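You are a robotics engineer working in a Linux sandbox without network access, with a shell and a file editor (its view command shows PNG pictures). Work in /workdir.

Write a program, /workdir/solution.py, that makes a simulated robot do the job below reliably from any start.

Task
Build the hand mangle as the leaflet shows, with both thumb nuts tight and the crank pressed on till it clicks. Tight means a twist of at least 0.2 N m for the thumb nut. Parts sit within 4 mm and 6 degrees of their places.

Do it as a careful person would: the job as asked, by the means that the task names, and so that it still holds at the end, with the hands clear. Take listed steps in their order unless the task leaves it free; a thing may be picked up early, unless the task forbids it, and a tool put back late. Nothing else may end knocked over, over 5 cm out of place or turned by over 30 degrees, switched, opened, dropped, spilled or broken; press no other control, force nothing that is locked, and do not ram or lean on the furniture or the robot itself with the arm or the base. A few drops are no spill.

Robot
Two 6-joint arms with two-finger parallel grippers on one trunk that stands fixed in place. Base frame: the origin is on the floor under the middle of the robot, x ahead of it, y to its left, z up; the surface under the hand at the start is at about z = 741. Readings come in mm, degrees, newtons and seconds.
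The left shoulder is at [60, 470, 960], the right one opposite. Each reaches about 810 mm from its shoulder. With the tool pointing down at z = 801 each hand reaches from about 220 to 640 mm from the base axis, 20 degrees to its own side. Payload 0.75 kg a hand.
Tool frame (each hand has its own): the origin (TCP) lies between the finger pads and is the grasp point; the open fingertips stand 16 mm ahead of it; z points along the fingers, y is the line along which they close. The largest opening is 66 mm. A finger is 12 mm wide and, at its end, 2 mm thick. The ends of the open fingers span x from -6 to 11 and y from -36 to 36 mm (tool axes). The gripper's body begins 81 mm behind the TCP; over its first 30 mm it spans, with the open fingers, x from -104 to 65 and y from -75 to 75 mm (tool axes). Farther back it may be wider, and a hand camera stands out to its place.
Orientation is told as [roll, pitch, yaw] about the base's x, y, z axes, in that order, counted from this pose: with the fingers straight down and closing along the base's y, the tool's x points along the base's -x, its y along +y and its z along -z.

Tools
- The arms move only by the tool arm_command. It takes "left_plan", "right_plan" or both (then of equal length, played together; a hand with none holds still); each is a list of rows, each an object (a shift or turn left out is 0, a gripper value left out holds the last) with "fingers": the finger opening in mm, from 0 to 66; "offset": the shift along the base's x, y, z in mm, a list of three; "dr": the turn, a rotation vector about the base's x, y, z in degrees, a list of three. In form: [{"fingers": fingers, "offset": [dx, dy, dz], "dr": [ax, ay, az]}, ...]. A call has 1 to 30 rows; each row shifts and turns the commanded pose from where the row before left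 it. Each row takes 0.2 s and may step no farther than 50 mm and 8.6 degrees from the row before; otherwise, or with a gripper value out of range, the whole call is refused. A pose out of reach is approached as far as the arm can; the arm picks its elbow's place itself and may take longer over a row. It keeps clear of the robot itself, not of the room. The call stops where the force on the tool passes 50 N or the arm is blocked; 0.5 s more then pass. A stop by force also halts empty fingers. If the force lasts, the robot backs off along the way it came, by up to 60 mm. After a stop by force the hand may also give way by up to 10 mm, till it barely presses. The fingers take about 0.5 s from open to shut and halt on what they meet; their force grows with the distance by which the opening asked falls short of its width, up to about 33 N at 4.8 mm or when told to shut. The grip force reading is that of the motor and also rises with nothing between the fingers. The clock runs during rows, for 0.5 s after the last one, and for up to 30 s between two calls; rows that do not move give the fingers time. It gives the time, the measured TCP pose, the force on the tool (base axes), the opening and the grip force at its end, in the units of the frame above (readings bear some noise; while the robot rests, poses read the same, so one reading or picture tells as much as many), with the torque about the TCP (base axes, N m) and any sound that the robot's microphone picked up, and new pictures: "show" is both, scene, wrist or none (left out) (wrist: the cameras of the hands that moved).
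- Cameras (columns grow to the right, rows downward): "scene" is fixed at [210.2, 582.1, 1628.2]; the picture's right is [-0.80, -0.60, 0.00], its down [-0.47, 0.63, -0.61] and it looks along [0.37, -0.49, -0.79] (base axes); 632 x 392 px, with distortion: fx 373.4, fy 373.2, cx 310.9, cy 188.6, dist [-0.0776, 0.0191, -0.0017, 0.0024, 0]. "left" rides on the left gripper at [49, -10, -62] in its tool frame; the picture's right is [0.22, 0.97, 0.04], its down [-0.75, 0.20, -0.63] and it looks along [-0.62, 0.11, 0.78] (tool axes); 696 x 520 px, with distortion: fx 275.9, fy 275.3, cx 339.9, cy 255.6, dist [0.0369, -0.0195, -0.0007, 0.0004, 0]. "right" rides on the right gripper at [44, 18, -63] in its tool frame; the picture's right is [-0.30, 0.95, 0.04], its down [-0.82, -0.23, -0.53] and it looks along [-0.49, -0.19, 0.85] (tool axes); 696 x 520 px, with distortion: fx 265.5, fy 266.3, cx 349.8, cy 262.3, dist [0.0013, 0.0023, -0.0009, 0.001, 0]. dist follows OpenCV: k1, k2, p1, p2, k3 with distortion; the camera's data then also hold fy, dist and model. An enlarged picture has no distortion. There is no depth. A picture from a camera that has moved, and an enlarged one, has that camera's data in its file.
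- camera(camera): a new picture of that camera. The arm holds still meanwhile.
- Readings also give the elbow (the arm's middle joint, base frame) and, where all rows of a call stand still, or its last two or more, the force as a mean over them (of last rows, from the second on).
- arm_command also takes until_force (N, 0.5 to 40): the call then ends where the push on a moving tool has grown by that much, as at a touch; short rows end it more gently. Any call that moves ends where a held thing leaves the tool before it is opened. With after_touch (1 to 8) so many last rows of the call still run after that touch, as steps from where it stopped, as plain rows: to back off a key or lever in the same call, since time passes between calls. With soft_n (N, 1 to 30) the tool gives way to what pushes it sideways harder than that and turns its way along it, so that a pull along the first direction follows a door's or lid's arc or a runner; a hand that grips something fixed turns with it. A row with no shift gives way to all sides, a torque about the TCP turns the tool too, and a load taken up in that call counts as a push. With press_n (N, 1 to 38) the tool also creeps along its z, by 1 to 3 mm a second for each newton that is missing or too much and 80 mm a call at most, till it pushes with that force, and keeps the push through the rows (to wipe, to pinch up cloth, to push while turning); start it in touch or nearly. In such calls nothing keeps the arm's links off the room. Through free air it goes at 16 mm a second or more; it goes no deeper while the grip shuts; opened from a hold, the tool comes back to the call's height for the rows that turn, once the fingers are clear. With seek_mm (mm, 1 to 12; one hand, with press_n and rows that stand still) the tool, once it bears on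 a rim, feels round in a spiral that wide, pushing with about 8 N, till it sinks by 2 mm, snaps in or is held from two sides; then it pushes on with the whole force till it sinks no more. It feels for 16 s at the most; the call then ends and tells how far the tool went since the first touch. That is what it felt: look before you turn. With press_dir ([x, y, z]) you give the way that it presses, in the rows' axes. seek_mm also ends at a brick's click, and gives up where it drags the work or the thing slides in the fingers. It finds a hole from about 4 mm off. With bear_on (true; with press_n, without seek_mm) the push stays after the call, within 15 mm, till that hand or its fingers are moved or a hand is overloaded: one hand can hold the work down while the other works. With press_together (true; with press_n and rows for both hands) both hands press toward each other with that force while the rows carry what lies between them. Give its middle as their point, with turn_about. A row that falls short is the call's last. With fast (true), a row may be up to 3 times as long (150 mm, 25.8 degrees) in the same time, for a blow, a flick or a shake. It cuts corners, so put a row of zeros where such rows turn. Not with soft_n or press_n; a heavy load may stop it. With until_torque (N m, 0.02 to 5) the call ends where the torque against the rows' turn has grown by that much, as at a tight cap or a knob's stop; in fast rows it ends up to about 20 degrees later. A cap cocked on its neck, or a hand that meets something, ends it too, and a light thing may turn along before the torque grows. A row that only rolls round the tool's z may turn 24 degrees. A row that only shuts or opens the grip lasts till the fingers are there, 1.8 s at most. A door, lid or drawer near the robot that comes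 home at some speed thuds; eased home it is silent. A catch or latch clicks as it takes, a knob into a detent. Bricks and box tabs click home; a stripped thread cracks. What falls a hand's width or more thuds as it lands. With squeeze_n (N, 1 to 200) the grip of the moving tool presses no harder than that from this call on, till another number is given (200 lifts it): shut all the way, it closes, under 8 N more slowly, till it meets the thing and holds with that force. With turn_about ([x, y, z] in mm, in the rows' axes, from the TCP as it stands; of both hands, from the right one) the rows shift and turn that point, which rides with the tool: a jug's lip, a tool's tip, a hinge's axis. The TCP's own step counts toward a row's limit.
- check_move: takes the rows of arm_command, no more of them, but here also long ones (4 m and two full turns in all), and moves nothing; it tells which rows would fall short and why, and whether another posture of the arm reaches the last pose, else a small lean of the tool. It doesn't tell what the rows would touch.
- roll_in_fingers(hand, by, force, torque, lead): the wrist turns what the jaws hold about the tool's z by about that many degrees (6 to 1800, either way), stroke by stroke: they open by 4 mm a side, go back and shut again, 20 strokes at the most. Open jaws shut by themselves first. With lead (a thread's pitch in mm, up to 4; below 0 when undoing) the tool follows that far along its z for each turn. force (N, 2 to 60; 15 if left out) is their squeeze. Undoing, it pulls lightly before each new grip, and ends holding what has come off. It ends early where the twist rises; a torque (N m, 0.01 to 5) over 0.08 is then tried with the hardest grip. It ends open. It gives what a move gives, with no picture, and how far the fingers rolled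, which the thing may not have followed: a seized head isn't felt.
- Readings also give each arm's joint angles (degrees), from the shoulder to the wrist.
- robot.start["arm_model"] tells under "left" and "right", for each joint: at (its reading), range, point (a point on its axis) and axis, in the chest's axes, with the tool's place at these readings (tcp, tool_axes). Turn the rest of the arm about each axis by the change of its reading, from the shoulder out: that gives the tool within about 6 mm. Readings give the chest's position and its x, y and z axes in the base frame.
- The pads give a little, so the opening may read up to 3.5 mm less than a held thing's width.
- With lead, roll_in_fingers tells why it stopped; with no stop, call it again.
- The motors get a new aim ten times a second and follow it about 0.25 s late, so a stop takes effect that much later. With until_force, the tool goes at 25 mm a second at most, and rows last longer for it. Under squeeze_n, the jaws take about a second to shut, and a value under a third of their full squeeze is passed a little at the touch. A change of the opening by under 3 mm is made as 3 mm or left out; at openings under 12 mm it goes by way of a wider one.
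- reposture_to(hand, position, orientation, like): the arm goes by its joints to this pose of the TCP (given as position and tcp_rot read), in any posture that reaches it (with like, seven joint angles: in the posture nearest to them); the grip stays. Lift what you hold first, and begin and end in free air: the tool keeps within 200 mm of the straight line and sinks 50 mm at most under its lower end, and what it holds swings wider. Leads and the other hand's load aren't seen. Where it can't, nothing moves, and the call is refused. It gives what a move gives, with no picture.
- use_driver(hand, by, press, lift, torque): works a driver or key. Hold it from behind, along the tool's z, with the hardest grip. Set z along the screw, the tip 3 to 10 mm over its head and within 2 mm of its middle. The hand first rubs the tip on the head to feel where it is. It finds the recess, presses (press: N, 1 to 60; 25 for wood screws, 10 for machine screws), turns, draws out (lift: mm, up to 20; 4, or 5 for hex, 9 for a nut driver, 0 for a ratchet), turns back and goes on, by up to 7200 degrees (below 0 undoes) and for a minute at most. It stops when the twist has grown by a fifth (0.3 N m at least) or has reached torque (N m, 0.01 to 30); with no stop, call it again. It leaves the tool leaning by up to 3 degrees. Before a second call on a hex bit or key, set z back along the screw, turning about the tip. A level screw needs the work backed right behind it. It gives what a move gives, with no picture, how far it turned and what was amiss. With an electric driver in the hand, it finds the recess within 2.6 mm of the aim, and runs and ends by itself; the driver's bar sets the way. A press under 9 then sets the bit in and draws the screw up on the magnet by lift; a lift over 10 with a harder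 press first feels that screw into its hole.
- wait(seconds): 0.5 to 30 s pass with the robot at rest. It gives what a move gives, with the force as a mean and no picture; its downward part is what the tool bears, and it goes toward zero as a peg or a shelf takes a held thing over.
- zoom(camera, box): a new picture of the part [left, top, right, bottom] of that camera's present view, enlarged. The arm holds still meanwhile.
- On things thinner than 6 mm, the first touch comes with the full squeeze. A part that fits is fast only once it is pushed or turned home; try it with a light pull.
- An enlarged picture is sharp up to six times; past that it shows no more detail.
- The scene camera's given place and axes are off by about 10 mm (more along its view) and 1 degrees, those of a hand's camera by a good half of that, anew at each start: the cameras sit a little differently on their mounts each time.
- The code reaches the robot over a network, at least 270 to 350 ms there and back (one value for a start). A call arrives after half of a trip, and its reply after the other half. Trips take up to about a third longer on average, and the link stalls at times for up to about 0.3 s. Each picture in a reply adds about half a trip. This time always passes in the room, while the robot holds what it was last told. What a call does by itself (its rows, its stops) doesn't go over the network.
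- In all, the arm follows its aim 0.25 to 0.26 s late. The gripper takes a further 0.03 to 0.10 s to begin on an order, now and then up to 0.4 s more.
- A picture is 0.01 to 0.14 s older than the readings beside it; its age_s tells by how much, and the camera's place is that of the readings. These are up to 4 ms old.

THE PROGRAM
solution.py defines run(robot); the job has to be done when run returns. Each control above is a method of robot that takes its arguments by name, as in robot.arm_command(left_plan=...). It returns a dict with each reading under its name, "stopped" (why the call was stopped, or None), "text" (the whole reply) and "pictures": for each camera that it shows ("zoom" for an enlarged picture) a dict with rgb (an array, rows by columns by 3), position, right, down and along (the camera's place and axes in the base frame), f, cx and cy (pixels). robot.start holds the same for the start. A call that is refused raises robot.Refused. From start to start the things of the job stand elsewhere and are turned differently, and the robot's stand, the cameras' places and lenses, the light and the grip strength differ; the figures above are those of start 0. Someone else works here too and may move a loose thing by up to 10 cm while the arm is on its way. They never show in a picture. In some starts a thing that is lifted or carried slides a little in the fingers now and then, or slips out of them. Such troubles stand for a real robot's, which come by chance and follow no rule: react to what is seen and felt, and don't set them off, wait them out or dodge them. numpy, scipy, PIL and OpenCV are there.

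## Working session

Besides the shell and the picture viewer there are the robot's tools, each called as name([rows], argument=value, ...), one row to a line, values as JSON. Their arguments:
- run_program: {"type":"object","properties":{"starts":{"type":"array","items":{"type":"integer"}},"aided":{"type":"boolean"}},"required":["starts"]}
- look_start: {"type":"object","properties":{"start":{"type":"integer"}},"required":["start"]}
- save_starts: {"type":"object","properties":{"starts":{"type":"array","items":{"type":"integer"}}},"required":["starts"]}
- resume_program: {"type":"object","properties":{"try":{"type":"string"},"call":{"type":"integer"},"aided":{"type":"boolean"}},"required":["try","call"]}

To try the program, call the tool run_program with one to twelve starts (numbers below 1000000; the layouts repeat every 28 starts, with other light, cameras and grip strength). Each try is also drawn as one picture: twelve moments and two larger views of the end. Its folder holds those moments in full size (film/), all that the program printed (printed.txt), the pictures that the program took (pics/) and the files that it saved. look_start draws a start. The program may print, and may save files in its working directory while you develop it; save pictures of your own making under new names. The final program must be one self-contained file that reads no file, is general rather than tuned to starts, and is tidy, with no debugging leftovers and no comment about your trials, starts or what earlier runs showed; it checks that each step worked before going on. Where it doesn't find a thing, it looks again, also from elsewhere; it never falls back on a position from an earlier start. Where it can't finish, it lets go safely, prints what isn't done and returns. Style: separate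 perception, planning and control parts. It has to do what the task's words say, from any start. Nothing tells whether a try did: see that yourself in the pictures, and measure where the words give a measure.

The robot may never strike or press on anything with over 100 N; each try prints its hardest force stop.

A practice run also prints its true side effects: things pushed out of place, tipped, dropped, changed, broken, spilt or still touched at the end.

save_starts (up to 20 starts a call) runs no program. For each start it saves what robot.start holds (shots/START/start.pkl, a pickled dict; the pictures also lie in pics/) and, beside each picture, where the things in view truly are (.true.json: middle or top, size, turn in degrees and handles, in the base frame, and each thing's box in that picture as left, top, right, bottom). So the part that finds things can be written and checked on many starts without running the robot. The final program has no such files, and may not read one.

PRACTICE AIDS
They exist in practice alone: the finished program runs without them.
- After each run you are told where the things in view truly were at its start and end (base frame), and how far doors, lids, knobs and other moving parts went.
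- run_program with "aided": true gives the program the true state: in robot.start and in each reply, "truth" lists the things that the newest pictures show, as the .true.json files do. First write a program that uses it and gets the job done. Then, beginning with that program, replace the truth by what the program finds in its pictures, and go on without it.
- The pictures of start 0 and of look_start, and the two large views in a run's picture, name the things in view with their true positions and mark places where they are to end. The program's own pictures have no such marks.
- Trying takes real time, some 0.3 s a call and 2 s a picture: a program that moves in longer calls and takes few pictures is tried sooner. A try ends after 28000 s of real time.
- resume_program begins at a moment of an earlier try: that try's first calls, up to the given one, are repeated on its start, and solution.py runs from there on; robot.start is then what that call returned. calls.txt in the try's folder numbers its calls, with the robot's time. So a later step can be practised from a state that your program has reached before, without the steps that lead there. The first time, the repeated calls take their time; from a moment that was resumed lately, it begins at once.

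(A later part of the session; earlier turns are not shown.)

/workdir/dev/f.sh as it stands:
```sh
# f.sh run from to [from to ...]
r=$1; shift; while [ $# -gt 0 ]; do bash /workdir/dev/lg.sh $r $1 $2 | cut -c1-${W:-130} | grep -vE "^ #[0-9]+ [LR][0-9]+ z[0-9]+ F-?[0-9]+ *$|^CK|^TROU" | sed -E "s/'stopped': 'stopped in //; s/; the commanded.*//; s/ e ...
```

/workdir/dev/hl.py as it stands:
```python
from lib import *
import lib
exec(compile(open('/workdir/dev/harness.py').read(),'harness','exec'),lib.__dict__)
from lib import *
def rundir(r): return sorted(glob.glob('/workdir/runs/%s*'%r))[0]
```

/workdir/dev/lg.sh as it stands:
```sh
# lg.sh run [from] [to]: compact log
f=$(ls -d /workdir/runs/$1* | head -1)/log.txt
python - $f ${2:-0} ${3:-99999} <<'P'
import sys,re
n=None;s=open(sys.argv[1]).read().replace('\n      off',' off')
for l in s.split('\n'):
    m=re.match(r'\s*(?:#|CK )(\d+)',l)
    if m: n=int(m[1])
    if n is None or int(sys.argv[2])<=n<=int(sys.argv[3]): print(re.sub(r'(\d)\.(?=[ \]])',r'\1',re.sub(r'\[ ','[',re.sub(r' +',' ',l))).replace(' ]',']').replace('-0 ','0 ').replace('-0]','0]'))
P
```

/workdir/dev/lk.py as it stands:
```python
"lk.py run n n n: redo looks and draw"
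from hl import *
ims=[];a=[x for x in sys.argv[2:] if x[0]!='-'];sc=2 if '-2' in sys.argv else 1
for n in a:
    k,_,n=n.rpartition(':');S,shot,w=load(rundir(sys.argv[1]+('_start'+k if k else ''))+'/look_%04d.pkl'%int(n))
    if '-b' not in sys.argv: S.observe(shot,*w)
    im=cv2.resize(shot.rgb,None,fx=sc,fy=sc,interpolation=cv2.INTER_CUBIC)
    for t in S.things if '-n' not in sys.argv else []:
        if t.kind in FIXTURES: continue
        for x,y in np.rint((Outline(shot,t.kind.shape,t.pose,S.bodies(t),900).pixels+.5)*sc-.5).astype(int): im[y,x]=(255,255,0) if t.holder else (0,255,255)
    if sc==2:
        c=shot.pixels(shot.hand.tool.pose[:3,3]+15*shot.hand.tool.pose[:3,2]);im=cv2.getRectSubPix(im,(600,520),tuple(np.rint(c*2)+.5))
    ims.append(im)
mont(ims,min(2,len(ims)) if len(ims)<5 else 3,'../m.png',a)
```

run_program(starts=[112,113,114,115,116,117,118,120,121,122,124,125])

```text
start 112: the program ran to its end; ended at 1806 s after 950 calls; force stops 0; side effects: none; picture: runs/062_start112/film.png
truly, at the start (base frame, mm): mangle base middle [527.0, -15.0, 790.0], turned -92.0 degrees; drip pan middle [584.0, 199.0, 757.0], turned 171.0 degrees; feed shelf middle [369.0, 179.0, 754.0], turned -90.0 degrees; top bar middle [519.0, 277.0, 754.0], turned 171.0 degrees; long axle roller middle [535.0, 425.0, 769.0], turned 81.0 degrees; short axle roller middle [521.0, 352.0, 769.0], turned 81.0 degrees; square post middle [570.0, -245.0, 845.0], turned -164.0 degrees; beech bearing middle [633.0, -38.0, 758.0], turned -167.0 degrees; red bearing middle [515.0, -298.0, 770.0], turned -92.0 degrees; black bearing middle [499.0, -362.0, 759.0], turned -118.0 degrees; pressure spring middle [474.0, -404.0, 761.0], turned 17.0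 degrees; thick washer middle [379.0, -339.0, 757.0], turned 88.0 degrees; square post middle [589.0, -294.0, 845.0], turned 2.0 degrees; beech bearing middle [580.0, -515.0, 758.0], turned -135.0 degrees; red bearing middle [408.0, -46.0, 764.0], turned 11.0 degrees; black bearing middle [323.0, -13.0, 753.0], turned -53.0 degrees
truly, at the end (base frame, mm): mangle base middle [447.0, 12.0, 790.0], turned -94.0 degrees; drip pan middle [451.0, 11.0, 763.0], turned 86.0 degrees; feed shelf middle [397.0, 14.0, 833.0], turned -93.0 degrees; top bar middle [480.0, 10.0, 922.0], turned 87.0 degrees; long axle roller middle [452.0, 0.0, 819.0], turned -3.0 degrees; short axle roller middle [453.0, 13.0, 863.0], turned 177.0 degrees; beech bearing middle [473.0, 129.0, 803.0], turned -96.0 degrees; red bearing middle [459.0, -106.0, 842.0], turned -93.0 degrees; black bearing middle [459.0, -106.0, 875.0], turned -93.0 degrees; pressure spring middle [473.0, -107.0, 901.0], turned -98.0 degrees; beech bearing middle [459.0, -106.0, 803.0], turned -93.0 degrees; red bearing middle [473.0, 129.0, 842.0], turned -96.0 degrees; black bearing middle [473.0, 129.0, 875.0], turned -96.0 degrees; thumb nut middle [487.0, 127.0, 941.0], turned 77.0 degrees; thumb nut middle [473.0, -106.0, 941.0], turned 104.0 degrees; mangle crank middle [443.0, -166.0, 792.0], turned 177.0 degrees
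[]
calls 950 time 1805.9 cpu 223 MB 340

start 113: the program ran to its end; ended at 2233 s after 1134 calls; force stops 0; side effects: none; picture: runs/062_start113/film.png
truly, at the start (base frame, mm): mangle base middle [594.0, 32.0, 784.0], turned -111.0 degrees; drip pan middle [681.0, 244.0, 751.0], turned -177.0 degrees; feed shelf middle [457.0, 185.0, 748.0], turned -105.0 degrees; top bar middle [605.0, 312.0, 748.0], turned -175.0 degrees; long axle roller middle [577.0, 380.0, 763.0], turned -87.0 degrees; short axle roller middle [587.0, 456.0, 763.0], turned -87.0 degrees; square post middle [673.0, -230.0, 839.0], turned 86.0 degrees; beech bearing middle [473.0, 57.0, 752.0], turned -148.0 degrees; red bearing middle [577.0, -299.0, 763.0], turned -169.0 degrees; black bearing middle [635.0, -522.0, 747.0], turned 159.0 degrees; pressure spring middle [516.0, -309.0, 755.0], turned -6.0 degrees; thick washer middle [444.0, -313.0, 751.0], turned 67.0 degrees; square post middle [659.0, -294.0, 839.0], turned 69.0 degrees; beech bearing middle [699.0, -394.0, 755.0], turned 84.0 degrees; red bearing middle [604.0, -192.0, 763.0], turned -122.0 degrees; black bearing middle [438.0, -35.0, 747.0], turned 120.0 degrees
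truly, at the end (base frame, mm): mangle base middle [480.0, 28.0, 784.0], turned -100.0 degrees; drip pan middle [486.0, 26.0, 757.0], turned 80.0 degrees; feed shelf middle [431.0, 37.0, 827.0], turned 80.0 degrees; top bar middle [513.0, 23.0, 916.0], turned 80.0 degrees; long axle roller middle [483.0, 15.0, 813.0], turned -9.0 degrees; short axle roller middle [486.0, 29.0, 857.0], turned 171.0 degrees; beech bearing middle [519.0, 141.0, 797.0], turned -101.0 degrees; red bearing middle [479.0, -90.0, 835.0], turned -100.0 degrees; black bearing middle [480.0, -89.0, 869.0], turned -103.0 degrees; beech bearing middle [479.0, -90.0, 797.0], turned -99.0 degrees; red bearing middle [519.0, 141.0, 835.0], turned -101.0 degrees; black bearing middle [519.0, 141.0, 869.0], turned -101.0 degrees; pressure spring middle [533.0, 138.0, 895.0], turned 72.0 degrees; thumb nut middle [533.0, 138.0, 935.0], turned 56.0 degrees; thumb nut middle [494.0, -92.0, 935.0], turned -133.0 degrees; mangle crank middle [457.0, -150.0, 786.0], turned -9.0 degrees
T 256 the beech bearing has moved in the fingers put>lower>watch
[]
calls 1134 time 2232.7 cpu 293 MB 356

start 114: the program ran to its end; ended at 2090 s after 1065 calls; force stops 0; side effects: none; picture: runs/062_start114/film.png
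truly, at the start (base frame, mm): mangle base middle [539.0, -49.0, 789.0], turned -99.0 degrees; drip pan middle [596.0, 171.0, 757.0], turned 175.0 degrees; feed shelf middle [367.0, 31.0, 748.0], turned 154.0 degrees; top bar middle [512.0, 233.0, 754.0], turned 176.0 degrees; long axle roller middle [529.0, 393.0, 769.0], turned 85.0 degrees; short axle roller middle [521.0, 318.0, 769.0], turned 85.0 degrees; square post middle [552.0, -264.0, 844.0], turned 88.0 degrees; beech bearing middle [681.0, -395.0, 757.0], turned -162.0 degrees; red bearing middle [463.0, -319.0, 769.0], turned 58.0 degrees; black bearing middle [469.0, -234.0, 758.0], turned 104.0 degrees; pressure spring middle [360.0, -325.0, 761.0], turned 144.0 degrees; thick washer middle [366.0, -383.0, 757.0], turned -93.0 degrees; square post middle [548.0, -315.0, 844.0], turned 79.0 degrees; beech bearing middle [418.0, -577.0, 757.0], turned 28.0 degrees; red bearing middle [328.0, -127.0, 763.0], turned 148.0 degrees; black bearing middle [398.0, -110.0, 752.0], turned -167.0 degrees
truly, at the end (base frame, mm): mangle base middle [402.0, -8.0, 789.0], turned -95.0 degrees; drip pan middle [409.0, -10.0, 763.0], turned 85.0 degrees; feed shelf middle [353.0, -4.0, 832.0], turned 85.0 degrees; top bar middle [435.0, -11.0, 921.0], turned 85.0 degrees; long axle roller middle [407.0, -20.0, 818.0], turned 175.0 degrees; short axle roller middle [408.0, -9.0, 863.0], turned -5.0 degrees; beech bearing middle [432.0, 108.0, 802.0], turned -99.0 degrees; red bearing middle [411.0, -126.0, 841.0], turned -95.0 degrees; black bearing middle [411.0, -126.0, 875.0], turned -94.0 degrees; pressure spring middle [425.0, -127.0, 900.0], turned 13.0 degrees; square post middle [425.0, -127.0, 851.0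], turned 176.0 degrees; beech bearing middle [411.0, -126.0, 802.0], turned -95.0 degrees; red bearing middle [432.0, 108.0, 841.0], turned -99.0 degrees; black bearing middle [432.0, 108.0, 875.0], turned -98.0 degrees; pressure spring middle [446.0, 106.0, 900.0], turned 21.0 degrees; thumb nut middle [446.0, 106.0, 941.0], turned 144.0 degrees
T 871 the crank doesn't click on put>press_on
T 931 the crank doesn't click on put>press_on
[]
calls 1065 time 2089.4 cpu 239 MB 379

start 115: the program ran to its end; ended at 1942 s after 1001 calls; force stops 0; side effects: none; picture: runs/062_start115/film.png
truly, at the start (base frame, mm): mangle base middle [547.0, -62.0, 782.0], turned -91.0 degrees; drip pan middle [351.0, 17.0, 744.0], turned -46.0 degrees; feed shelf middle [363.0, 205.0, 747.0], turned 171.0 degrees; top bar middle [431.0, 256.0, 747.0], turned 170.0 degrees; long axle roller middle [450.0, 328.0, 762.0], turned 89.0 degrees; short axle roller middle [453.0, 403.0, 762.0], turned 89.0 degrees; square post middle [645.0, -261.0, 837.0], turned -92.0 degrees; beech bearing middle [720.0, -464.0, 754.0], turned 113.0 degrees; red bearing middle [580.0, -315.0, 762.0], turned 78.0 degrees; black bearing middle [419.0, -138.0, 745.0], turned 7.0 degrees; pressure spring middle [518.0, -391.0, 754.0], turned 43.0 degrees; thick washer middle [456.0, -413.0, 750.0], turned -82.0 degrees; square post middle [652.0, -325.0, 837.0], turned -75.0 degrees; beech bearing middle [331.0, -329.0, 750.0], turned -166.0 degrees; red bearing middle [351.0, -126.0, 756.0], turned 177.0 degrees; black bearing middle [474.0, -337.0, 751.0], turned -143.0 degrees
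truly, at the end (base frame, mm): mangle base middle [424.0, -13.0, 782.0], turned -91.0 degrees; drip pan middle [430.0, -12.0, 756.0], turned -91.0 degrees; feed shelf middle [374.0, -13.0, 825.0], turned 89.0 degrees; top bar middle [457.0, -13.0, 914.0], turned -91.0 degrees; long axle roller middle [429.0, -25.0, 811.0], turned -1.0 degrees; short axle roller middle [429.0, -12.0, 856.0], turned -1.0 degrees; beech bearing middle [441.0, -130.0, 795.0], turned -91.0 degrees; red bearing middle [441.0, -130.0, 834.0], turned -91.0 degrees; black bearing middle [445.0, 105.0, 868.0], turned -93.0 degrees; pressure spring middle [455.0, -130.0, 893.0], turned 34.0 degrees; beech bearing middle [445.0, 105.0, 795.0], turned -94.0 degrees; red bearing middle [445.0, 105.0, 834.0], turned -93.0 degrees; black bearing middle [441.0, -130.0, 868.0], turned -91.0 degrees; thick washer middle [455.0, -130.0, 923.0], turned 14.0 degrees; thumb nut middle [459.0, 104.0, 934.0], turned 74.0 degrees; thumb nut middle [455.0, -130.0, 934.0], turned 89.0 degrees
[]
calls 1001 time 1941.4 cpu 210 MB 373

start 116: the program ran to its end; ended at 1844 s after 923 calls; force stops 0; side effects: none; picture: runs/062_start116/film.png
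truly, at the start (base frame, mm): mangle base middle [513.0, -31.0, 789.0], turned -100.0 degrees; drip pan middle [558.0, 194.0, 757.0], turned 167.0 degrees; feed shelf middle [391.0, 196.0, 754.0], turned -179.0 degrees; top bar middle [479.0, 263.0, 754.0], turned -175.0 degrees; long axle roller middle [486.0, 332.0, 769.0], turned 90.0 degrees; short axle roller middle [488.0, 407.0, 769.0], turned 90.0 degrees; square post middle [594.0, -249.0, 844.0], turned 98.0 degrees; beech bearing middle [497.0, -558.0, 757.0], turned -102.0 degrees; red bearing middle [519.0, -327.0, 769.0], turned 76.0 degrees; black bearing middle [404.0, -518.0, 752.0], turned 32.0 degrees; pressure spring middle [349.0, -321.0, 761.0], turned 35.0 degrees; thick washer middle [386.0, -373.0, 757.0], turned -95.0 degrees; square post middle [593.0, -314.0, 844.0], turned 89.0 degrees; beech bearing middle [763.0, -412.0, 757.0], turned 56.0 degrees; red bearing middle [327.0, -128.0, 763.0], turned -130.0 degrees; black bearing middle [278.0, -241.0, 752.0], turned 169.0 degrees
truly, at the end (base frame, mm): mangle base middle [420.0, -13.0, 789.0], turned -93.0 degrees; drip pan middle [427.0, -14.0, 763.0], turned 86.0 degrees; feed shelf middle [371.0, -9.0, 832.0], turned 87.0 degrees; top bar middle [454.0, -14.0, 921.0], turned 87.0 degrees; long axle roller middle [425.0, -24.0, 818.0], turned -3.0 degrees; short axle roller middle [426.0, -11.0, 863.0], turned 177.0 degrees; beech bearing middle [434.0, -130.0, 802.0], turned -93.0 degrees; red bearing middle [434.0, -130.0, 841.0], turned -93.0 degrees; black bearing middle [434.0, -129.0, 875.0], turned -97.0 degrees; pressure spring middle [460.0, 103.0, 900.0], turned 175.0 degrees; thick washer middle [460.0, 104.0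, 930.0], turned 12.0 degrees; square post middle [447.0, -131.0, 851.0], turned 87.0 degrees; beech bearing middle [446.0, 104.0, 802.0], turned -95.0 degrees; red bearing middle [446.0, 104.0, 841.0], turned -95.0 degrees; black bearing middle [446.0, 104.0, 875.0], turned -95.0 degrees; pressure spring middle [448.0, -131.0, 900.0], turned 70.0 degrees
[]
calls 923 time 1843.4 cpu 206 MB 407

start 117: the program ran to its end; ended at 2207 s after 1117 calls; force stops 0; side effects: none; picture: runs/062_start117/film.png
truly, at the start (base frame, mm): mangle base middle [520.0, 30.0, 791.0], turned -92.0 degrees; drip pan middle [609.0, 250.0, 759.0], turned -9.0 degrees; feed shelf middle [404.0, 223.0, 756.0], turned -94.0 degrees; top bar middle [527.0, 331.0, 756.0], turned -176.0 degrees; long axle roller middle [535.0, 467.0, 771.0], turned 88.0 degrees; short axle roller middle [530.0, 392.0, 771.0], turned 88.0 degrees; square post middle [571.0, -212.0, 846.0], turned 154.0 degrees; beech bearing middle [308.0, -236.0, 765.0], turned -156.0 degrees; red bearing middle [491.0, -268.0, 771.0], turned 62.0 degrees; black bearing middle [394.0, -4.0, 754.0], turned -29.0 degrees; pressure spring middle [426.0, -311.0, 763.0], turned 126.0 degrees; thick washer middle [367.0, -299.0, 759.0], turned 82.0 degrees; square post middle [552.0, -267.0, 846.0], turned 16.0 degrees; beech bearing middle [266.0, -310.0, 764.0], turned -95.0 degrees; red bearing middle [547.0, -431.0, 769.0], turned -48.0 degrees; black bearing middle [306.0, -391.0, 760.0], turned 155.0 degrees
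truly, at the end (base frame, mm): mangle base middle [445.0, 55.0, 791.0], turned -95.0 degrees; drip pan middle [451.0, 53.0, 765.0], turned -95.0 degrees; feed shelf middle [395.0, 60.0, 834.0], turned 85.0 degrees; top bar middle [478.0, 53.0, 923.0], turned 85.0 degrees; long axle roller middle [450.0, 44.0, 820.0], turned 175.0 degrees; short axle roller middle [451.0, 56.0, 865.0], turned 175.0 degrees; beech bearing middle [475.0, 171.0, 804.0], turned -98.0 degrees; red bearing middle [475.0, 171.0, 843.0], turned -98.0 degrees; black bearing middle [475.0, 171.0, 877.0], turned -98.0 degrees; pressure spring middle [489.0, 170.0, 902.0], turned -164.0 degrees; beech bearing middle [454.0, -63.0, 804.0], turned -95.0 degrees; red bearing middle [455.0, -63.0, 843.0], turned -95.0 degrees; black bearing middle [455.0, -62.0, 877.0], turned -98.0 degrees; pressure spring middle [468.0, -64.0, 902.0], turned 120.0 degrees; thumb nut middle [489.0, 169.0, 943.0], turned 19.0 degrees; thumb nut middle [469.0, -64.0, 943.0], turned -45.0 degrees
T 1031 the right camera doesn't show the crank in its place hang>swing>reach_for>close_in>look
[]
calls 1117 time 2206.4 cpu 288 MB 382

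start 118: the program ran to its end; ended at 2039 s after 1029 calls; force stops 0; side effects: none; picture: runs/062_start118/film.png
truly, at the start (base frame, mm): mangle base middle [513.0, 15.0, 789.0], turned -99.0 degrees; drip pan middle [554.0, 240.0, 757.0], turned -178.0 degrees; feed shelf middle [311.0, 158.0, 752.0], turned -75.0 degrees; top bar middle [469.0, 317.0, 754.0], turned 180.0 degrees; long axle roller middle [460.0, 451.0, 769.0], turned 92.0 degrees; short axle roller middle [461.0, 376.0, 769.0], turned 92.0 degrees; square post middle [622.0, -194.0, 844.0], turned -168.0 degrees; beech bearing middle [476.0, -498.0, 757.0], turned 80.0 degrees; red bearing middle [541.0, -279.0, 769.0], turned -112.0 degrees; black bearing middle [432.0, -273.0, 758.0], turned -80.0 degrees; pressure spring middle [483.0, -319.0, 761.0], turned -160.0 degrees; thick washer middle [424.0, -334.0, 757.0], turned -87.0 degrees; square post middle [626.0, -259.0, 844.0], turned -6.0 degrees; beech bearing middle [607.0, -481.0, 757.0], turned -68.0 degrees; red bearing middle [595.0, -356.0, 769.0], turned 45.0 degrees; black bearing middle [330.0, -186.0, 758.0], turned -138.0 degrees
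truly, at the end (base frame, mm): mangle base middle [437.0, 33.0, 789.0], turned -95.0 degrees; drip pan middle [441.0, 33.0, 763.0], turned 85.0 degrees; feed shelf middle [387.0, 37.0, 832.0], turned 85.0 degrees; top bar middle [470.0, 30.0, 921.0], turned 84.0 degrees; long axle roller middle [441.0, 19.0, 819.0], turned -5.0 degrees; short axle roller middle [442.0, 32.0, 863.0], turned 175.0 degrees; beech bearing middle [444.0, -85.0, 802.0], turned -96.0 degrees; red bearing middle [467.0, 149.0, 841.0], turned -100.0 degrees; black bearing middle [445.0, -85.0, 875.0], turned -96.0 degrees; pressure spring middle [459.0, -86.0, 900.0], turned -17.0 degrees; beech bearing middle [467.0, 149.0, 802.0], turned -99.0 degrees; red bearing middle [445.0, -85.0, 841.0], turned -96.0 degrees; black bearing middle [467.0, 149.0, 875.0], turned -99.0 degrees; pressure spring middle [481.0, 147.0, 900.0], turned 72.0 degrees; thumb nut middle [481.0, 147.0, 941.0], turned -161.0 degrees; thumb nut middle [459.0, -86.0, 941.0], turned -6.0 degrees
T 231 the fingers are held up on their way round the beech bearing pick>reach_for>close_in
T 484 the black bearing has moved in the fingers put>lower>watch
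T 936 the right camera doesn't show the base in its place put>bring_over>watch>look
[]
calls 1029 time 2038.7 cpu 239 MB 342

start 120: the program ran to its end; ended at 2097 s after 1066 calls; force stops 0; side effects: none; picture: runs/062_start120/film.png
truly, at the start (base frame, mm): mangle base middle [482.0, -149.0, 779.0], turned -108.0 degrees; drip pan middle [589.0, 72.0, 747.0], turned 170.0 degrees; feed shelf middle [396.0, 74.0, 744.0], turned -45.0 degrees; top bar middle [517.0, 152.0, 744.0], turned 173.0 degrees; long axle roller middle [557.0, 296.0, 759.0], turned 80.0 degrees; short axle roller middle [543.0, 222.0, 759.0], turned 80.0 degrees; square post middle [552.0, -390.0, 834.0], turned 70.0 degrees; beech bearing middle [455.0, -344.0, 753.0], turned 96.0 degrees; red bearing middle [434.0, -420.0, 759.0], turned -112.0 degrees; black bearing middle [214.0, -464.0, 748.0], turned 158.0 degrees; pressure spring middle [348.0, -483.0, 751.0], turned -5.0 degrees; thick washer middle [314.0, -442.0, 747.0], turned -116.0 degrees; square post middle [529.0, -451.0, 834.0], turned 70.0 degrees; beech bearing middle [523.0, -612.0, 751.0], turned 135.0 degrees; red bearing middle [606.0, -148.0, 753.0], turned -36.0 degrees; black bearing middle [322.0, -609.0, 742.0], turned 159.0 degrees
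truly, at the end (base frame, mm): mangle base middle [399.0, -117.0, 779.0], turned -96.0 degrees; drip pan middle [404.0, -119.0, 753.0], turned -96.0 degrees; feed shelf middle [350.0, -113.0, 822.0], turned 84.0 degrees; top bar middle [432.0, -121.0, 911.0], turned 83.0 degrees; long axle roller middle [402.0, -133.0, 808.0], turned -6.0 degrees; short axle roller middle [405.0, -119.0, 853.0], turned -7.0 degrees; beech bearing middle [431.0, -3.0, 792.0], turned -97.0 degrees; red bearing middle [404.0, -236.0, 831.0], turned -96.0 degrees; black bearing middle [432.0, -3.0, 865.0], turned -97.0 degrees; pressure spring middle [419.0, -238.0, 890.0], turned -1.0 degrees; thick washer middle [445.0, -5.0, 920.0], turned 97.0 degrees; square post middle [419.0, -237.0, 841.0], turned -96.0 degrees; beech bearing middle [404.0, -236.0, 792.0], turned -97.0 degrees; red bearing middle [432.0, -3.0, 831.0], turned -97.0 degrees; black bearing middle [405.0, -236.0, 865.0], turned -97.0 degrees; pressure spring middle [446.0, -5.0, 890.0], turned -92.0 degrees
T 120 the drip pan doesn't go into its place put
T 176 the drip pan doesn't sit in its place put>check_seat
T 609 the top bar has moved in the fingers put>lower>watch
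T 610 no hand gets a useful hold of the top bar 
[]
calls 1066 time 2096.7 cpu 252 MB 394

start 121: the program ran to its end; ended at 1912 s after 974 calls; force stops 0; side effects: none; picture: runs/062_start121/film.png
truly, at the start (base frame, mm): mangle base middle [511.0, -66.0, 792.0], turned -94.0 degrees; drip pan middle [612.0, 182.0, 760.0], turned -175.0 degrees; feed shelf middle [368.0, 79.0, 751.0], turned -179.0 degrees; top bar middle [531.0, 244.0, 757.0], turned -174.0 degrees; long axle roller middle [507.0, 388.0, 772.0], turned 95.0 degrees; short axle roller middle [512.0, 313.0, 772.0], turned 95.0 degrees; square post middle [539.0, -281.0, 847.0], turned 170.0 degrees; beech bearing middle [403.0, -571.0, 760.0], turned 114.0 degrees; red bearing middle [456.0, -369.0, 772.0], turned 88.0 degrees; black bearing middle [537.0, -526.0, 759.0], turned 64.0 degrees; pressure spring middle [377.0, -418.0, 764.0], turned 20.0 degrees; thick washer middle [332.0, -408.0, 760.0], turned 62.0 degrees; square post middle [538.0, -346.0, 847.0], turned 89.0 degrees; beech bearing middle [531.0, -406.0, 766.0], turned -155.0 degrees; red bearing middle [366.0, -345.0, 772.0], turned -34.0 degrees; black bearing middle [286.0, -258.0, 761.0], turned 47.0 degrees
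truly, at the end (base frame, mm): mangle base middle [403.0, -36.0, 792.0], turned -83.0 degrees; drip pan middle [408.0, -37.0, 766.0], turned 97.0 degrees; feed shelf middle [354.0, -41.0, 835.0], turned -83.0 degrees; top bar middle [435.0, -31.0, 924.0], turned 97.0 degrees; long axle roller middle [410.0, -48.0, 821.0], turned 7.0 degrees; short axle roller middle [409.0, -36.0, 866.0], turned 7.0 degrees; beech bearing middle [407.0, 84.0, 805.0], turned -87.0 degrees; red bearing middle [436.0, -150.0, 844.0], turned -83.0 degrees; black bearing middle [436.0, -150.0, 878.0], turned -83.0 degrees; square post middle [450.0, -148.0, 854.0], turned 7.0 degrees; beech bearing middle [436.0, -150.0, 805.0], turned -83.0 degrees; red bearing middle [408.0, 84.0, 844.0], turned -86.0 degrees; black bearing middle [408.0, 84.0, 878.0], turned -86.0 degrees; pressure spring middle [449.0, -148.0, 903.0], turned 105.0 degrees; thick washer middle [449.0, -148.0, 933.0], turned 15.0 degrees; thumb nut middle [449.0, -148.0, 944.0], turned -53.0 degrees
T 387 the red bearing has moved in the fingers put>lower>watch
[]
calls 974 time 1912.0 cpu 223 MB 388

start 122: the program ran to its end; ended at 1917 s after 957 calls; force stops 0; side effects: none; picture: runs/062_start122/film.png
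truly, at the start (base frame, mm): mangle base middle [487.0, -2.0, 790.0], turned -90.0 degrees; drip pan middle [532.0, 215.0, 758.0], turned -169.0 degrees; feed shelf middle [353.0, 151.0, 754.0], turned 92.0 degrees; top bar middle [444.0, 283.0, 755.0], turned 10.0 degrees; long axle roller middle [432.0, 423.0, 770.0], turned 94.0 degrees; short axle roller middle [435.0, 348.0, 770.0], turned 94.0 degrees; square post middle [614.0, -211.0, 845.0], turned -91.0 degrees; beech bearing middle [522.0, -262.0, 764.0], turned 180.0 degrees; red bearing middle [429.0, -268.0, 770.0], turned 87.0 degrees; black bearing middle [512.0, -519.0, 753.0], turned -106.0 degrees; pressure spring middle [468.0, -328.0, 762.0], turned 63.0 degrees; thick washer middle [420.0, -357.0, 758.0], turned -82.0 degrees; square post middle [619.0, -276.0, 845.0], turned 97.0 degrees; beech bearing middle [390.0, -520.0, 758.0], turned 129.0 degrees; red bearing middle [612.0, -132.0, 764.0], turned -169.0 degrees; black bearing middle [362.0, -133.0, 753.0], turned -139.0 degrees
truly, at the end (base frame, mm): mangle base middle [418.0, 8.0, 790.0], turned -85.0 degrees; drip pan middle [425.0, 7.0, 764.0], turned 95.0 degrees; feed shelf middle [369.0, 5.0, 833.0], turned -86.0 degrees; top bar middle [452.0, 12.0, 922.0], turned -86.0 degrees; long axle roller middle [424.0, -4.0, 819.0], turned 4.0 degrees; short axle roller middle [424.0, 8.0, 864.0], turned -176.0 degrees; beech bearing middle [428.0, 128.0, 803.0], turned -87.0 degrees; red bearing middle [446.0, -106.0, 842.0], turned -85.0 degrees; black bearing middle [447.0, -106.0, 876.0], turned -86.0 degrees; square post middle [460.0, -105.0, 852.0], turned -175.0 degrees; beech bearing middle [446.0, -106.0, 803.0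], turned -86.0 degrees; red bearing middle [429.0, 127.0, 842.0], turned -86.0 degrees; black bearing middle [429.0, 127.0, 876.0], turned -86.0 degrees; pressure spring middle [460.0, -105.0, 901.0], turned -85.0 degrees; thick washer middle [460.0, -105.0, 931.0], turned 7.0 degrees; thumb nut middle [443.0, 129.0, 942.0], turned -14.0 degrees
T 61 the left camera doesn't show the feed shelf in its place make_room>lay_out>pick>look
T 63 stopped in row 1 (left hand): the held thing left the tool; the commanded pose is now the  free_hands>lay_aside>travel
[]
calls 957 time 1917.0 cpu 241 MB 405

start 124: the program ran to its end; ended at 2121 s after 1060 calls; force stops 0; side effects: none; picture: runs/062_start124/film.png
truly, at the start (base frame, mm): mangle base middle [553.0, -11.0, 792.0], turned -82.0 degrees; drip pan middle [582.0, 216.0, 760.0], turned -177.0 degrees; feed shelf middle [355.0, 161.0, 757.0], turned 88.0 degrees; top bar middle [505.0, 267.0, 757.0], turned -173.0 degrees; long axle roller middle [487.0, 427.0, 772.0], turned 93.0 degrees; short axle roller middle [488.0, 352.0, 772.0], turned 93.0 degrees; square post middle [621.0, -215.0, 847.0], turned -167.0 degrees; beech bearing middle [379.0, -454.0, 766.0], turned 161.0 degrees; red bearing middle [570.0, -288.0, 772.0], turned 104.0 degrees; black bearing middle [556.0, -225.0, 761.0], turned 72.0 degrees; pressure spring middle [519.0, -363.0, 764.0], turned 103.0 degrees; thick washer middle [445.0, -381.0, 760.0], turned 102.0 degrees; square post middle [633.0, -279.0, 847.0], turned -88.0 degrees; beech bearing middle [388.0, -249.0, 766.0], turned 24.0 degrees; red bearing middle [426.0, 6.0, 766.0], turned 179.0 degrees; black bearing middle [355.0, -12.0, 755.0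], turned 132.0 degrees
truly, at the end (base frame, mm): mangle base middle [442.0, 10.0, 792.0], turned -86.0 degrees; drip pan middle [449.0, 9.0, 766.0], turned 94.0 degrees; feed shelf middle [393.0, 6.0, 835.0], turned -86.0 degrees; top bar middle [475.0, 11.0, 924.0], turned 94.0 degrees; long axle roller middle [447.0, -5.0, 821.0], turned 4.0 degrees; short axle roller middle [448.0, 11.0, 866.0], turned 4.0 degrees; beech bearing middle [469.0, -106.0, 805.0], turned -86.0 degrees; red bearing middle [470.0, -106.0, 844.0], turned -86.0 degrees; black bearing middle [470.0, -106.0, 878.0], turned -87.0 degrees; beech bearing middle [452.0, 128.0, 805.0], turned -87.0 degrees; red bearing middle [453.0, 128.0, 844.0], turned -87.0 degrees; black bearing middle [453.0, 128.0, 878.0], turned -87.0 degrees; pressure spring middle [467.0, 129.0, 903.0], turned 123.0 degrees; thumb nut middle [483.0, -105.0, 944.0], turned -14.0 degrees; thumb nut middle [466.0, 129.0, 944.0], turned 60.0 degrees; mangle crank middle [459.0, -171.0, 795.0], turned -177.0 degrees
T 329 the left camera doesn't show the red bearing in its place pick>reach_for>close_in>look
T 394 the red bearing has moved in the fingers put>lower>watch
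[]
calls 1060 time 2120.4 cpu 237 MB 366

start 125: the program ran to its end; ended at 3478 s after 1567 calls; force stops 1, the hardest at 50 N; side effects: none; picture: runs/062_start125/film.png
truly, at the start (base frame, mm): mangle base middle [556.0, 55.0, 792.0], turned -96.0 degrees; drip pan middle [656.0, 246.0, 760.0], turned 168.0 degrees; feed shelf middle [402.0, 117.0, 751.0], turned -47.0 degrees; top bar middle [594.0, 327.0, 757.0], turned 167.0 degrees; long axle roller middle [610.0, 399.0, 772.0], turned 77.0 degrees; short axle roller middle [628.0, 472.0, 772.0], turned 77.0 degrees; square post middle [595.0, -184.0, 847.0], turned -22.0 degrees; beech bearing middle [710.0, -369.0, 760.0], turned -56.0 degrees; red bearing middle [510.0, -207.0, 772.0], turned -166.0 degrees; black bearing middle [261.0, -339.0, 761.0], turned 113.0 degrees; pressure spring middle [405.0, -262.0, 764.0], turned 120.0 degrees; thick washer middle [365.0, -263.0, 760.0], turned 75.0 degrees; square post middle [572.0, -276.0, 847.0], turned 151.0 degrees; beech bearing middle [428.0, -142.0, 766.0], turned -82.0 degrees; red bearing middle [342.0, 9.0, 766.0], turned 27.0 degrees; black bearing middle [494.0, -305.0, 761.0], turned 40.0 degrees
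truly, at the end (base frame, mm): mangle base middle [466.0, 62.0, 792.0], turned -97.0 degrees; drip pan middle [472.0, 60.0, 766.0], turned -97.0 degrees; feed shelf middle [623.0, 578.0, 751.0], turned 166.0 degrees; top bar middle [502.0, 58.0, 925.0], turned 83.0 degrees; long axle roller middle [470.0, 47.0, 821.0], turned 173.0 degrees; short axle roller middle [472.0, 63.0, 866.0], turned -7.0 degrees; square post middle [514.0, 174.0, 853.0], turned 83.0 degrees; beech bearing middle [471.0, -56.0, 805.0], turned -97.0 degrees; red bearing middle [472.0, -56.0, 844.0], turned -96.0 degrees; black bearing middle [473.0, -56.0, 877.0], turned -96.0 degrees; thick washer middle [357.0, -297.0, 762.0], turned -108.0 degrees; square post middle [486.0, -58.0, 853.0], turned 173.0 degrees; beech bearing middle [499.0, 175.0, 805.0], turned -96.0 degrees; red bearing middle [500.0, 176.0, 844.0], turned -97.0 degrees; black bearing middle [500.0, 176.0, 880.0], turned -97.0 degrees; pressure spring middle [515.0, 174.0, 904.0], turned 70.0 degrees
T 89 stopped in row 3 (right hand): the force on the tool passed its limit at 50 N (the reading make_room>slide_base>push_together
T 186 stopped in row 1 (left hand): the held thing left the tool; the commanded pose is now the  put>bring_over>travel
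T 286 the fingers are held up on their way round the square post hand_over>reach_for>close_in
T 565 the red bearing has moved in the fingers put>lower>rub>watch
T 808 the washer has slipped out of the fingers pick>glide>push
T 862 the right camera doesn't show the washer in its place pick>reach_for>close_in>look
T 913 the right camera doesn't show the washer in its place pick>reach_for>close_in>look
T 964 the right camera doesn't show the washer in its place pick>reach_for>close_in>look
T 1058 the right camera doesn't show the washer in its place pick>reach_for>close_in>look
T 1105 the right camera doesn't show the washer in its place pick>reach_for>close_in>look
T 1152 the right camera doesn't show the washer in its place pick>reach_for>close_in>look
T 1199 the right camera doesn't show the washer in its place pick>reach_for>close_in>look
T 1245 the right camera doesn't show the washer in its place pick>reach_for>close_in>look
T 1291 the right camera doesn't show the washer in its place pick>reach_for>close_in>look
T 1337 the right camera doesn't show the washer in its place pick>reach_for>close_in>look
T 1383 the right camera doesn't show the washer in its place pick>reach_for>close_in>look
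T 1429 the right camera doesn't show the washer in its place pick>reach_for>close_in>look
T 1475 the right camera doesn't show the washer in its place pick>reach_for>close_in>look
T 1521 the right camera doesn't show the washer in its place pick>reach_for>close_in>look
T 1567 the right camera doesn't show the washer in its place pick>reach_for>close_in>look
SystemError('enough') [('harness', 3536), ('script', 3546), ('build', 3364), ('attempt', 3355), ('print', 3507)] if Spy.one.troubles>=Spy.most: raise SystemError('enough')
["a washer isn't in its place", "a thumb nut isn't in its place", "a thumb nut isn't in its place"]
calls 1567 time 3477.7 cpu 544 MB 368
```

```bash
cd /workdir/dev; grep -E "SURVEY" ../runs/062_start125/log.txt | sed 's/array//g' | cut -c1-200 | tail -16; W=150 bash f.sh 062_start125 798 809 856 863 1005 1020 1050 1059; python lk.py 062 125:805 125:862 125:1058 125:1567 2>&1 | tail -1; sleep 1; ls ../m.png
```

```text
SURVEY gone [] new [] missing []
SURVEY gone [] new [] missing []
SURVEY gone [] new [] missing []
SURVEY gone [] new [] missing []
SURVEY gone [] new [] missing []
SURVEY gone [] new [] missing []
SURVEY gone [] new [] missing []
SURVEY gone [] new [] missing []
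SURVEY gone [] new [] missing []
SURVEY gone [] new [] missing []
SURVEY gone [] new [] missing []
SURVEY gone [] new [] missing []
SURVEY gone [] new [] missing []
SURVEY gone [] new [] missing []
SURVEY gone [] new [] missing []
SURVEY gone [] new [] missing []
 #798 L6 z986 F-4 off 0.6,-0.0,-0.2
 #799 base 83/110 | bar 89/278 d3.2,2.0 
 seated [1.1 3.1 -0.5 1.9 -0.3 -0.1]
PICK washer right pinch (0, 0, 2) skew [0 0] lean 4/0 from [367.7 -267.6 756.3] to [328 -42 743.3] table t1589
 #801 R1 z1104 F-2 w39.6 
 #803 washer 64>71/91 d0.7,0.3 | washer 67/67 | nut 64/94
 #804 R3 z803 F3 off -0.2,-1.0,0.5
 #805 washer 61>71/110 d3.4,0.6 | washer 64/76 | nut 56/71
 #806 R4 z776 F4 off -1.1,-0.2,0.9
 #807 R1 z776 F3 w24.7 
 #809 R1 z809 F0 w17.2 

SURVEY gone [] new [] missing []
PICK washer right pinch (0, 0, 2) skew [0 0] lean 19/22 from [368 -266.9 758.7] to [342 -28 743.3] table t1718
 #859 R1 z813 F3 w40.0 
 #861 washer 31/104 | nut 73/24
 #862 R1 z846 F-2 off -0.5,1.5,-0.7

SURVEY gone [('washer', array([367.9, -267.1, 760.7]))] new [('washer', array([345.1, -330.4, 755.2]), 30)] missing []
PICK washer right pinch (0, 0, 2) skew [0 0] lean 8/7 from [346.3 -329.4 756.8] to [328 -42 743.3] table t2146
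 #1012 R1 z815 F3 w40.0 
 #1014 washer 71>72/81 d1.1,0.2 | washer 52/49
 #1015 R4 z800 F3 off -1.6,-1.8,-2.8
 #1016 base 73/66 d1.0,0.1 | washer 61>69/95 d2.1,1.8 | washer 37/76
 #1017 R5 z772 F3 off 0.0,-0.9,0.7
 #1018 R1 z772 F2 w23.3 
 #1019 R4 z805 F-4 off -0.3,-0.1,-0.4
 #1020 washer* 68>70/86 d1.3,0.9 | washer 23/78
PUT washer right pinch (0, 0, 2) skew [0 0] lean 9/6 from [348.1 -328.6 789.2] to [328 -42 743.3] table t2184

 #1050 base 79/340 | washer* 69>84/108 | post 72/47 | bar 93/345 | red 73/84 | black 73/111 d0.9,0.4
 arrived True h -1.3 [-1.9 1.3 -1.3 1.3 -0.4 0.4]
 arrived True h -1.3 [-1.9 1.3 -1.3 1.3 -0.4 0.4]
 #1052 L1 z949 F1 w31.3 
 #1053 L6 z1006 F-4 off -1.3,3.3,-1.4
 #1054 base 89/212 | washer 88/84 d2.2,0.4 | post 97/33 | bar 86/503
 seated [-1.1 1.2 -1.2 -0.1 0.4 0]
PICK washer right pinch (0, 0, 2) skew [0 0] lean 8/22 from [345.4 -331.5 753.4] to [490 -64 932.5] seat t2257
 #1057 washer 27>26/105 
 #1058 R1 z842 F-3 off -0.5,-0.1,-2.1

FileNotFoundError: [Errno 2] No such file or directory: '/workdir/runs/062_start125/look_0862.pkl'ls: cannot access '../m.png': No such file or directory
```

```bash
cd /workdir/dev; grep -E "SURVEY gone \[\(" ../runs/062_start125/log.txt | sed 's/array//g' | cut -c1-200 | tail -15; ls ../runs/062_start125 | grep survey | tr '\n' ' '; python lk.py 062 125:805 125:861 125:1016 125:1057 2>&1 | tail -1; sleep 1; ls ../m.png
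```

```text
SURVEY gone [('pan', ([504.1,  61.7, 752.2]))] new [('pan', ([505.2,  56.8, 767.1]), 2)] missing []
SURVEY gone [('pan', ([505.2,  56.8, 767.2]))] new [('pan', ([505.8,  56.7, 767.9]), 0)] missing []
SURVEY gone [('washer', ([ 367.9, -267.1,  760.7]))] new [('washer', ([ 345.1, -330.4,  755.2]), 30)] missing []
survey_0036.pkl survey_0225.pkl survey_0240.pkl survey_0847.pkl survey_0858.pkl survey_0898.pkl survey_0909.pkl survey_0949.pkl survey_0960.pkl survey_1000.pkl survey_1011.pkl survey_1095.pkl survey_1101.pkl survey_1142.pkl survey_1148.pkl survey_1189.pkl survey_1195.pkl survey_1235.pkl survey_1241.pkl survey_1281.pkl survey_1287.pkl survey_1327.pkl survey_1333.pkl survey_1373.pkl survey_1379.pkl survey_1419.pkl survey_1425.pkl survey_1465.pkl survey_1471.pkl survey_1511.pkl survey_1517.pkl survey_1557.pkl survey_1563.pkl   #0 washer 25>26/106 
../m.png
```

View /workdir/m.png

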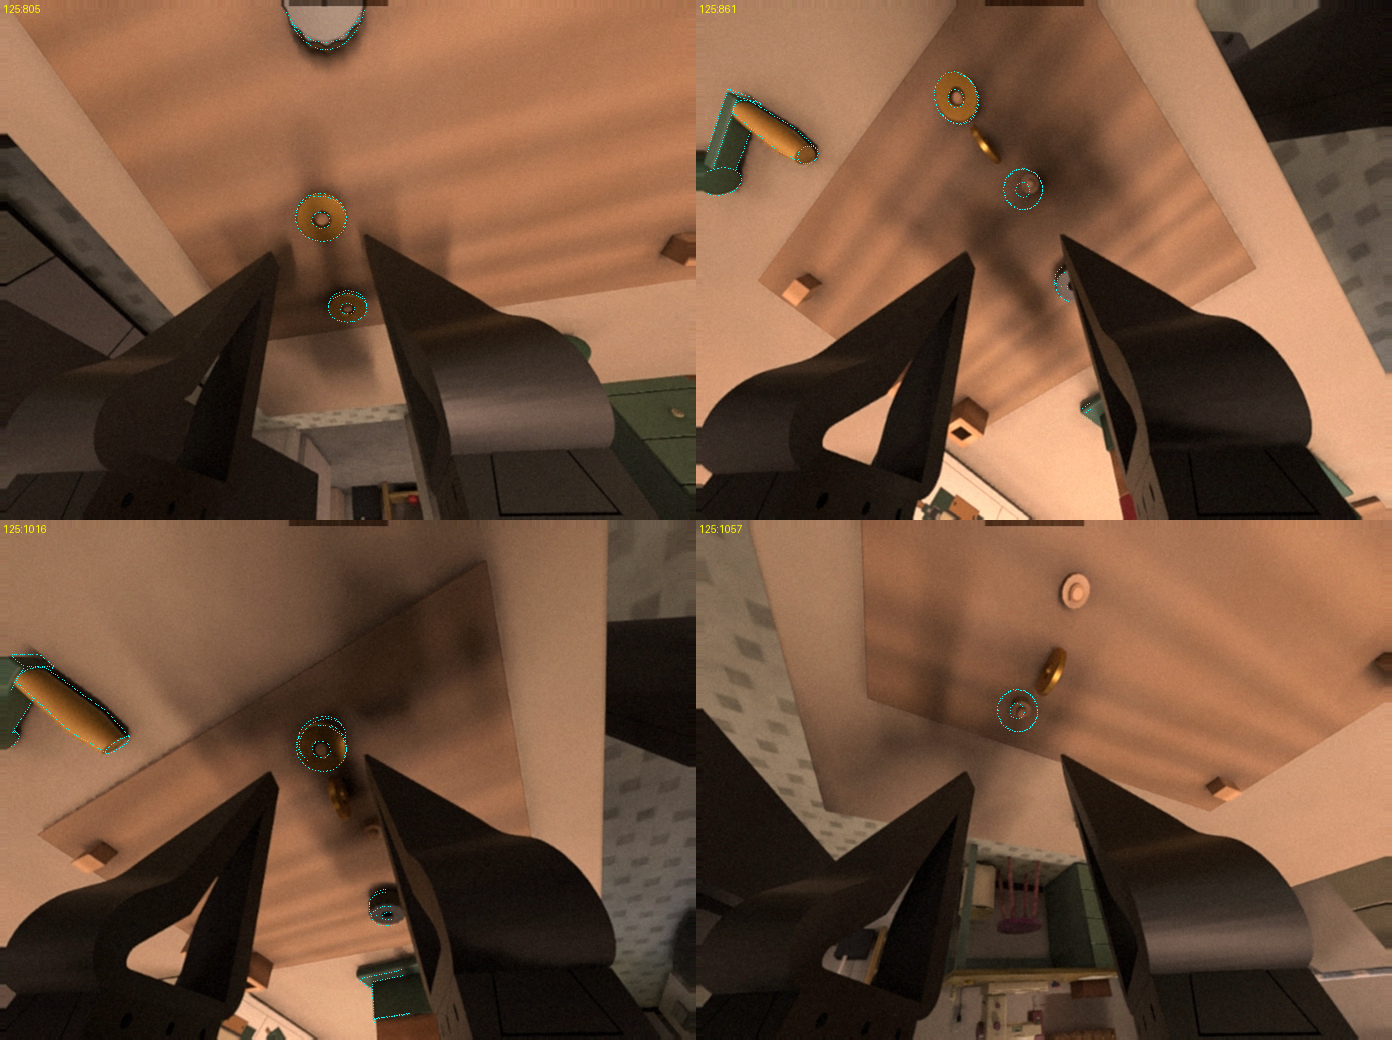

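```bash
cd /workdir/dev; sed -n '/^class Kind/,/def grips/p' ../src/b2_parts.py; sed -n '/^BASE = Kind/,/^STOCK/p' ../src/b2_parts.py | grep -v "^BEECH\|^RED\|^BLACK"; grep -n "^def washer_shape\|^def nut_shape" -A8 ../src/b2_parts.py; grep -n "downs" ../src/*.py | grep -v b2_parts | cut -c1-170
```

```text
class Kind:
    """What is known of a kind of thing.

    colour is its brightness, red against green, and blue against green: logarithms, with the base's paint as zero.
    downs are the directions that can point down as it rests, the usual one first.
    likenesses are the turns after which it looks nearly the same, and mark is a piece that tells them apart.
    notches are points at which a pad could wedge, and waist lies between the two hands as it is handed over.
    least_match is how well its edges have to match a picture for it to count as seen.
    """
    name: str
    shape: Shape
    colour: tuple = None
    mass: float = 0.0
    downs: tuple = (-Z,)
    symmetries: tuple = (np.eye(4),)
    pinches: tuple = ()
    likenesses: tuple = ()
    mark: Shape = None
    notches: tuple = ()
    waist: tuple = None
    least_match: float = 0.5

    def shown_by(self, fit):
        return fit.match > self.least_match

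    def rest(self, down):
        """The pose in which it rests over the origin."""
        T = pose(rotation=Rotation.align_vectors([-Z], [unit(down)])[0].as_matrix())
        points = apply(T, self.shape.vertices)
        return shift(*-(points.min(0) + points.max(0))[:2] / 2, -points[:, 2].min()) @ T

    def slants(self):
        """The directions that can point down as it leans on something."""
        for rest, axis in itertools.product(map(self.rest, self.downs), (X, Y)):
            length = np.ptp(apply(rest, self.shape.vertices) @ axis)
            for rise in min(16, 0.37 * length) * np.array([-1, 1, -2, 2, -3, 3, -4, 4, -5, 5]):
                if abs(rise) < 0.75 * length:
                    yield unit(rise * axis - np.sqrt(length ** 2 - rise ** 2) * Z) @ rest[:3, :3]

    def span(self, down):
        """The turn after which it looks the same, resting that way."""
        return 2 * np.pi / sum(angle_between(S[:3, :3] @ down, down) < 0.01 for S in self.symmetries)

    @cached_property
    def axle(self):
        """The axis about which it is round, or zeros."""
        return unit(rotation_vector(self.symmetries[1])) if len(self.symmetries) >= 24 else np.zeros(3)

    def alike(self, T, near):
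        """Of the poses that look the same as T, the one that is turned least against another."""
        return max((T @ S for S in self.symmetries), key=lambda option: (option[:3, :3] * near[:3, :3]).sum())

    @cached_property
    def grips(self):
BASE = Kind('base', base_shape(), (0, 0, 0), pinches=[Pinch((x, y, 33), X, 33.7, 5, 2 - y / 14) for x in (-POST_X, POST_X) for y in (-4, 12, 28)]
            + [Pinch((x, -50, 68), X, 15, 5) for x in (-PILLAR_X, PILLAR_X)])
FLAT = (BASE, *FIXTURES)
PAN = Kind('drip pan', pan_shape(), (-0.15, 0.29, 0.02), 0.05, (-Z, Z, Y), repeats(Z, 2),
           [Pinch((0, 0, 14), Y, 56, 4), Pinch((74.3, 0, 16), X, 2, 4, 11, blur=3.5)])
POST = Kind('square post', post_shape(), (-0.2, 0.38, -0.14), 0.1, (-Z, X), repeats(Z, 4),
            [Pinch((0, 0, z), X, 14, 8, cost) for z, cost in ((160, 0.5), (130, 0.2), (100, 0))] + [Pinch((0, 0, 110), X, 14, 3, 2)],
            waist=(0, 0, 130))
LONG_ROLLER = Kind('long axle roller', roller_shape(162), (0.5, 0.28, 0), 0.53, (-Z,), repeats(X, 24),
                   [Pinch((x, 0, 0), Y, 44, 10, abs(x) / 8) for x in (-15, 0, 15)],
                   [turn(Z, np.pi)], Shape().rod((138, 0, 0), (161, 0, 0), 6, ends=(0, 1)), least_match=0.43)
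SHORT_ROLLER = Kind('short axle roller', roller_shape(134), (0.5, 0.28, 0), 0.5, (-Z,), repeats(X, 24, Z),
                    [Pinch((x, 0, 0), Y, 44, 10, x / 8) for x in (0, 15)], least_match=0.43)
ROLLERS = (LONG_ROLLER, SHORT_ROLLER)
SPRING = Kind('pressure spring', spring_shape(), (-0.17, 0.3, 0.06), 0.02, (-Z, X), repeats(Z, 24, X, 14),
              [Pinch((0, 0, 14), X, 28, 7)], least_match=0.38)
BAR = Kind('top bar', bar_shape(), (-0.15, -0.02, -0.01), 0.1, (-Z, Y), repeats(Z, 2, X, 7),
           [Pinch((x, 0, 7), Y, 28, 3, (x / 40) ** 2) for x in (0, 25, 50, 75)])
WASHER = Kind('washer', washer_shape(), (0.3, 0.42, -0.75), 0.01, (-Z,), repeats(Z, 24, X, 2),
              [Pinch((0, 0, 2), X, 26, 4), *(Pinch((0, 0, 2), X, 26, 1.5, 1 + abs(aside) / 4, aside) for aside in (0, -4.5, 4.5))])
NUT = Kind('thumb nut', nut_shape(), (-0.5, 0.27, 0.09), 0.02, (-Z, Z, X), repeats(Z, 24),
           [Pinch((0, 0, 12), X, 27, 5)], [turn(X, np.pi, 9 * Z)], Shape().circle((0, 0, 0), Z, 9), least_match=0.43)
SHELF = Kind('feed shelf', shelf_shape(), (0.3, 0.41, -0.23), 0.06, (-Z, Y), repeats(Z, 2, X, 7.5),
             [Pinch((x, 0, 8), Y, 48, 2, abs(x) / 40) for x in (-50, -25, 0, 25, 50)])
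CRANK = Kind('crank', crank_shape(), (-0.25, 0.05, 0), 0.04, ((-0.03, -1, -0.07), (-0.03, 1, -0.07), (-0.96, 0, -0.27), -X),
             pinches=[Pinch((18, 0, -28), X, 6.5, 5), Pinch((18, 0, -35), X, 6.5, 5, 1), Pinch((6, 0, 0), Z, 24, 4, 6),
                      *(Pinch((47, 0, -57.5), axis, 19, 5, 14) for axis in (Y, Z, unit(Y + Z), unit(Y - Z)))])
STOCK = [LEAFLET, *BOARDS, POST, POST, LONG_ROLLER, SHORT_ROLLER, BAR, PAN, SHELF, *2 * [RED, BEECH, BLACK, WASHER, NUT, SPRING], CRANK]
94:def washer_shape():
95-    shape = Shape().rod((0, 0, 0.5), (0, 0, 3.5), 13).block((-1, -1, 0), (1, 1, 4))
96-    return shape.circle((0, 0, 3.7), Z, 4.7).circle((0, 0, 0.3), Z, 4.7)
97-
98-
99:def nut_shape():
100-    shape = Shape().rod((0, 0, 6.7), (0, 0, 17), 13.9, ends=(1, 0)).rod((0, 0, 0), (0, 0, 18), 9, ends=(0.7, 0))
101-    return shape.circle((0, 0, 18), Z, 13.2).circle((0, 0, 18), Z, 4.8, 1.5).circle((0, 0, 0), Z, 4.8, 1.5)
102-
103-
104-def crank_shape():
105-    """The origin is in the mouth of the socket, x runs along the hub, and the arm hangs down."""
106-    shape = Shape().rod((0, 0, 0), (21.7, 0, 0), 12).box((14.7, -6.6, -65), (21.2, 6.6, -10), top=0)
107-    shape.rod((21.2, 0, -57.5), (50, 0, -57.5), 7, 9.7, ends=(1, 0))
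../src/e2_hand.py:137:        return min(angle_between((self.pose @ S)[:3, :3] @ self.kind.downs[0], -Z) for S in self.kind.symmetries)
../src/e3_scene.py:66:        rise = self.level + BOARD * on_board + apply(kind.rest(kind.downs[0]), kind.shape.middle)[2] - middle[2]
../src/e3_scene.py:101:        self.release(hand, shift(*thing.middle[:2], self.level) @ thing.kind.rest(thing.kind.downs[0]) if thing.missed else thing.origin)
../src/e3_scene.py:322:        for number, down in enumerate([kind.downs[:1], kind.downs, [*kind.downs, *kind.slants()]][effort]):
../src/e3_scene.py:323:            aslant = number >= len(kind.downs)
../src/f2_plan.py:44:    for number, down in enumerate(kind.downs[1:] if kind is POST else kind.downs[:1 if thing.tilt < 0.7 else None]):
```

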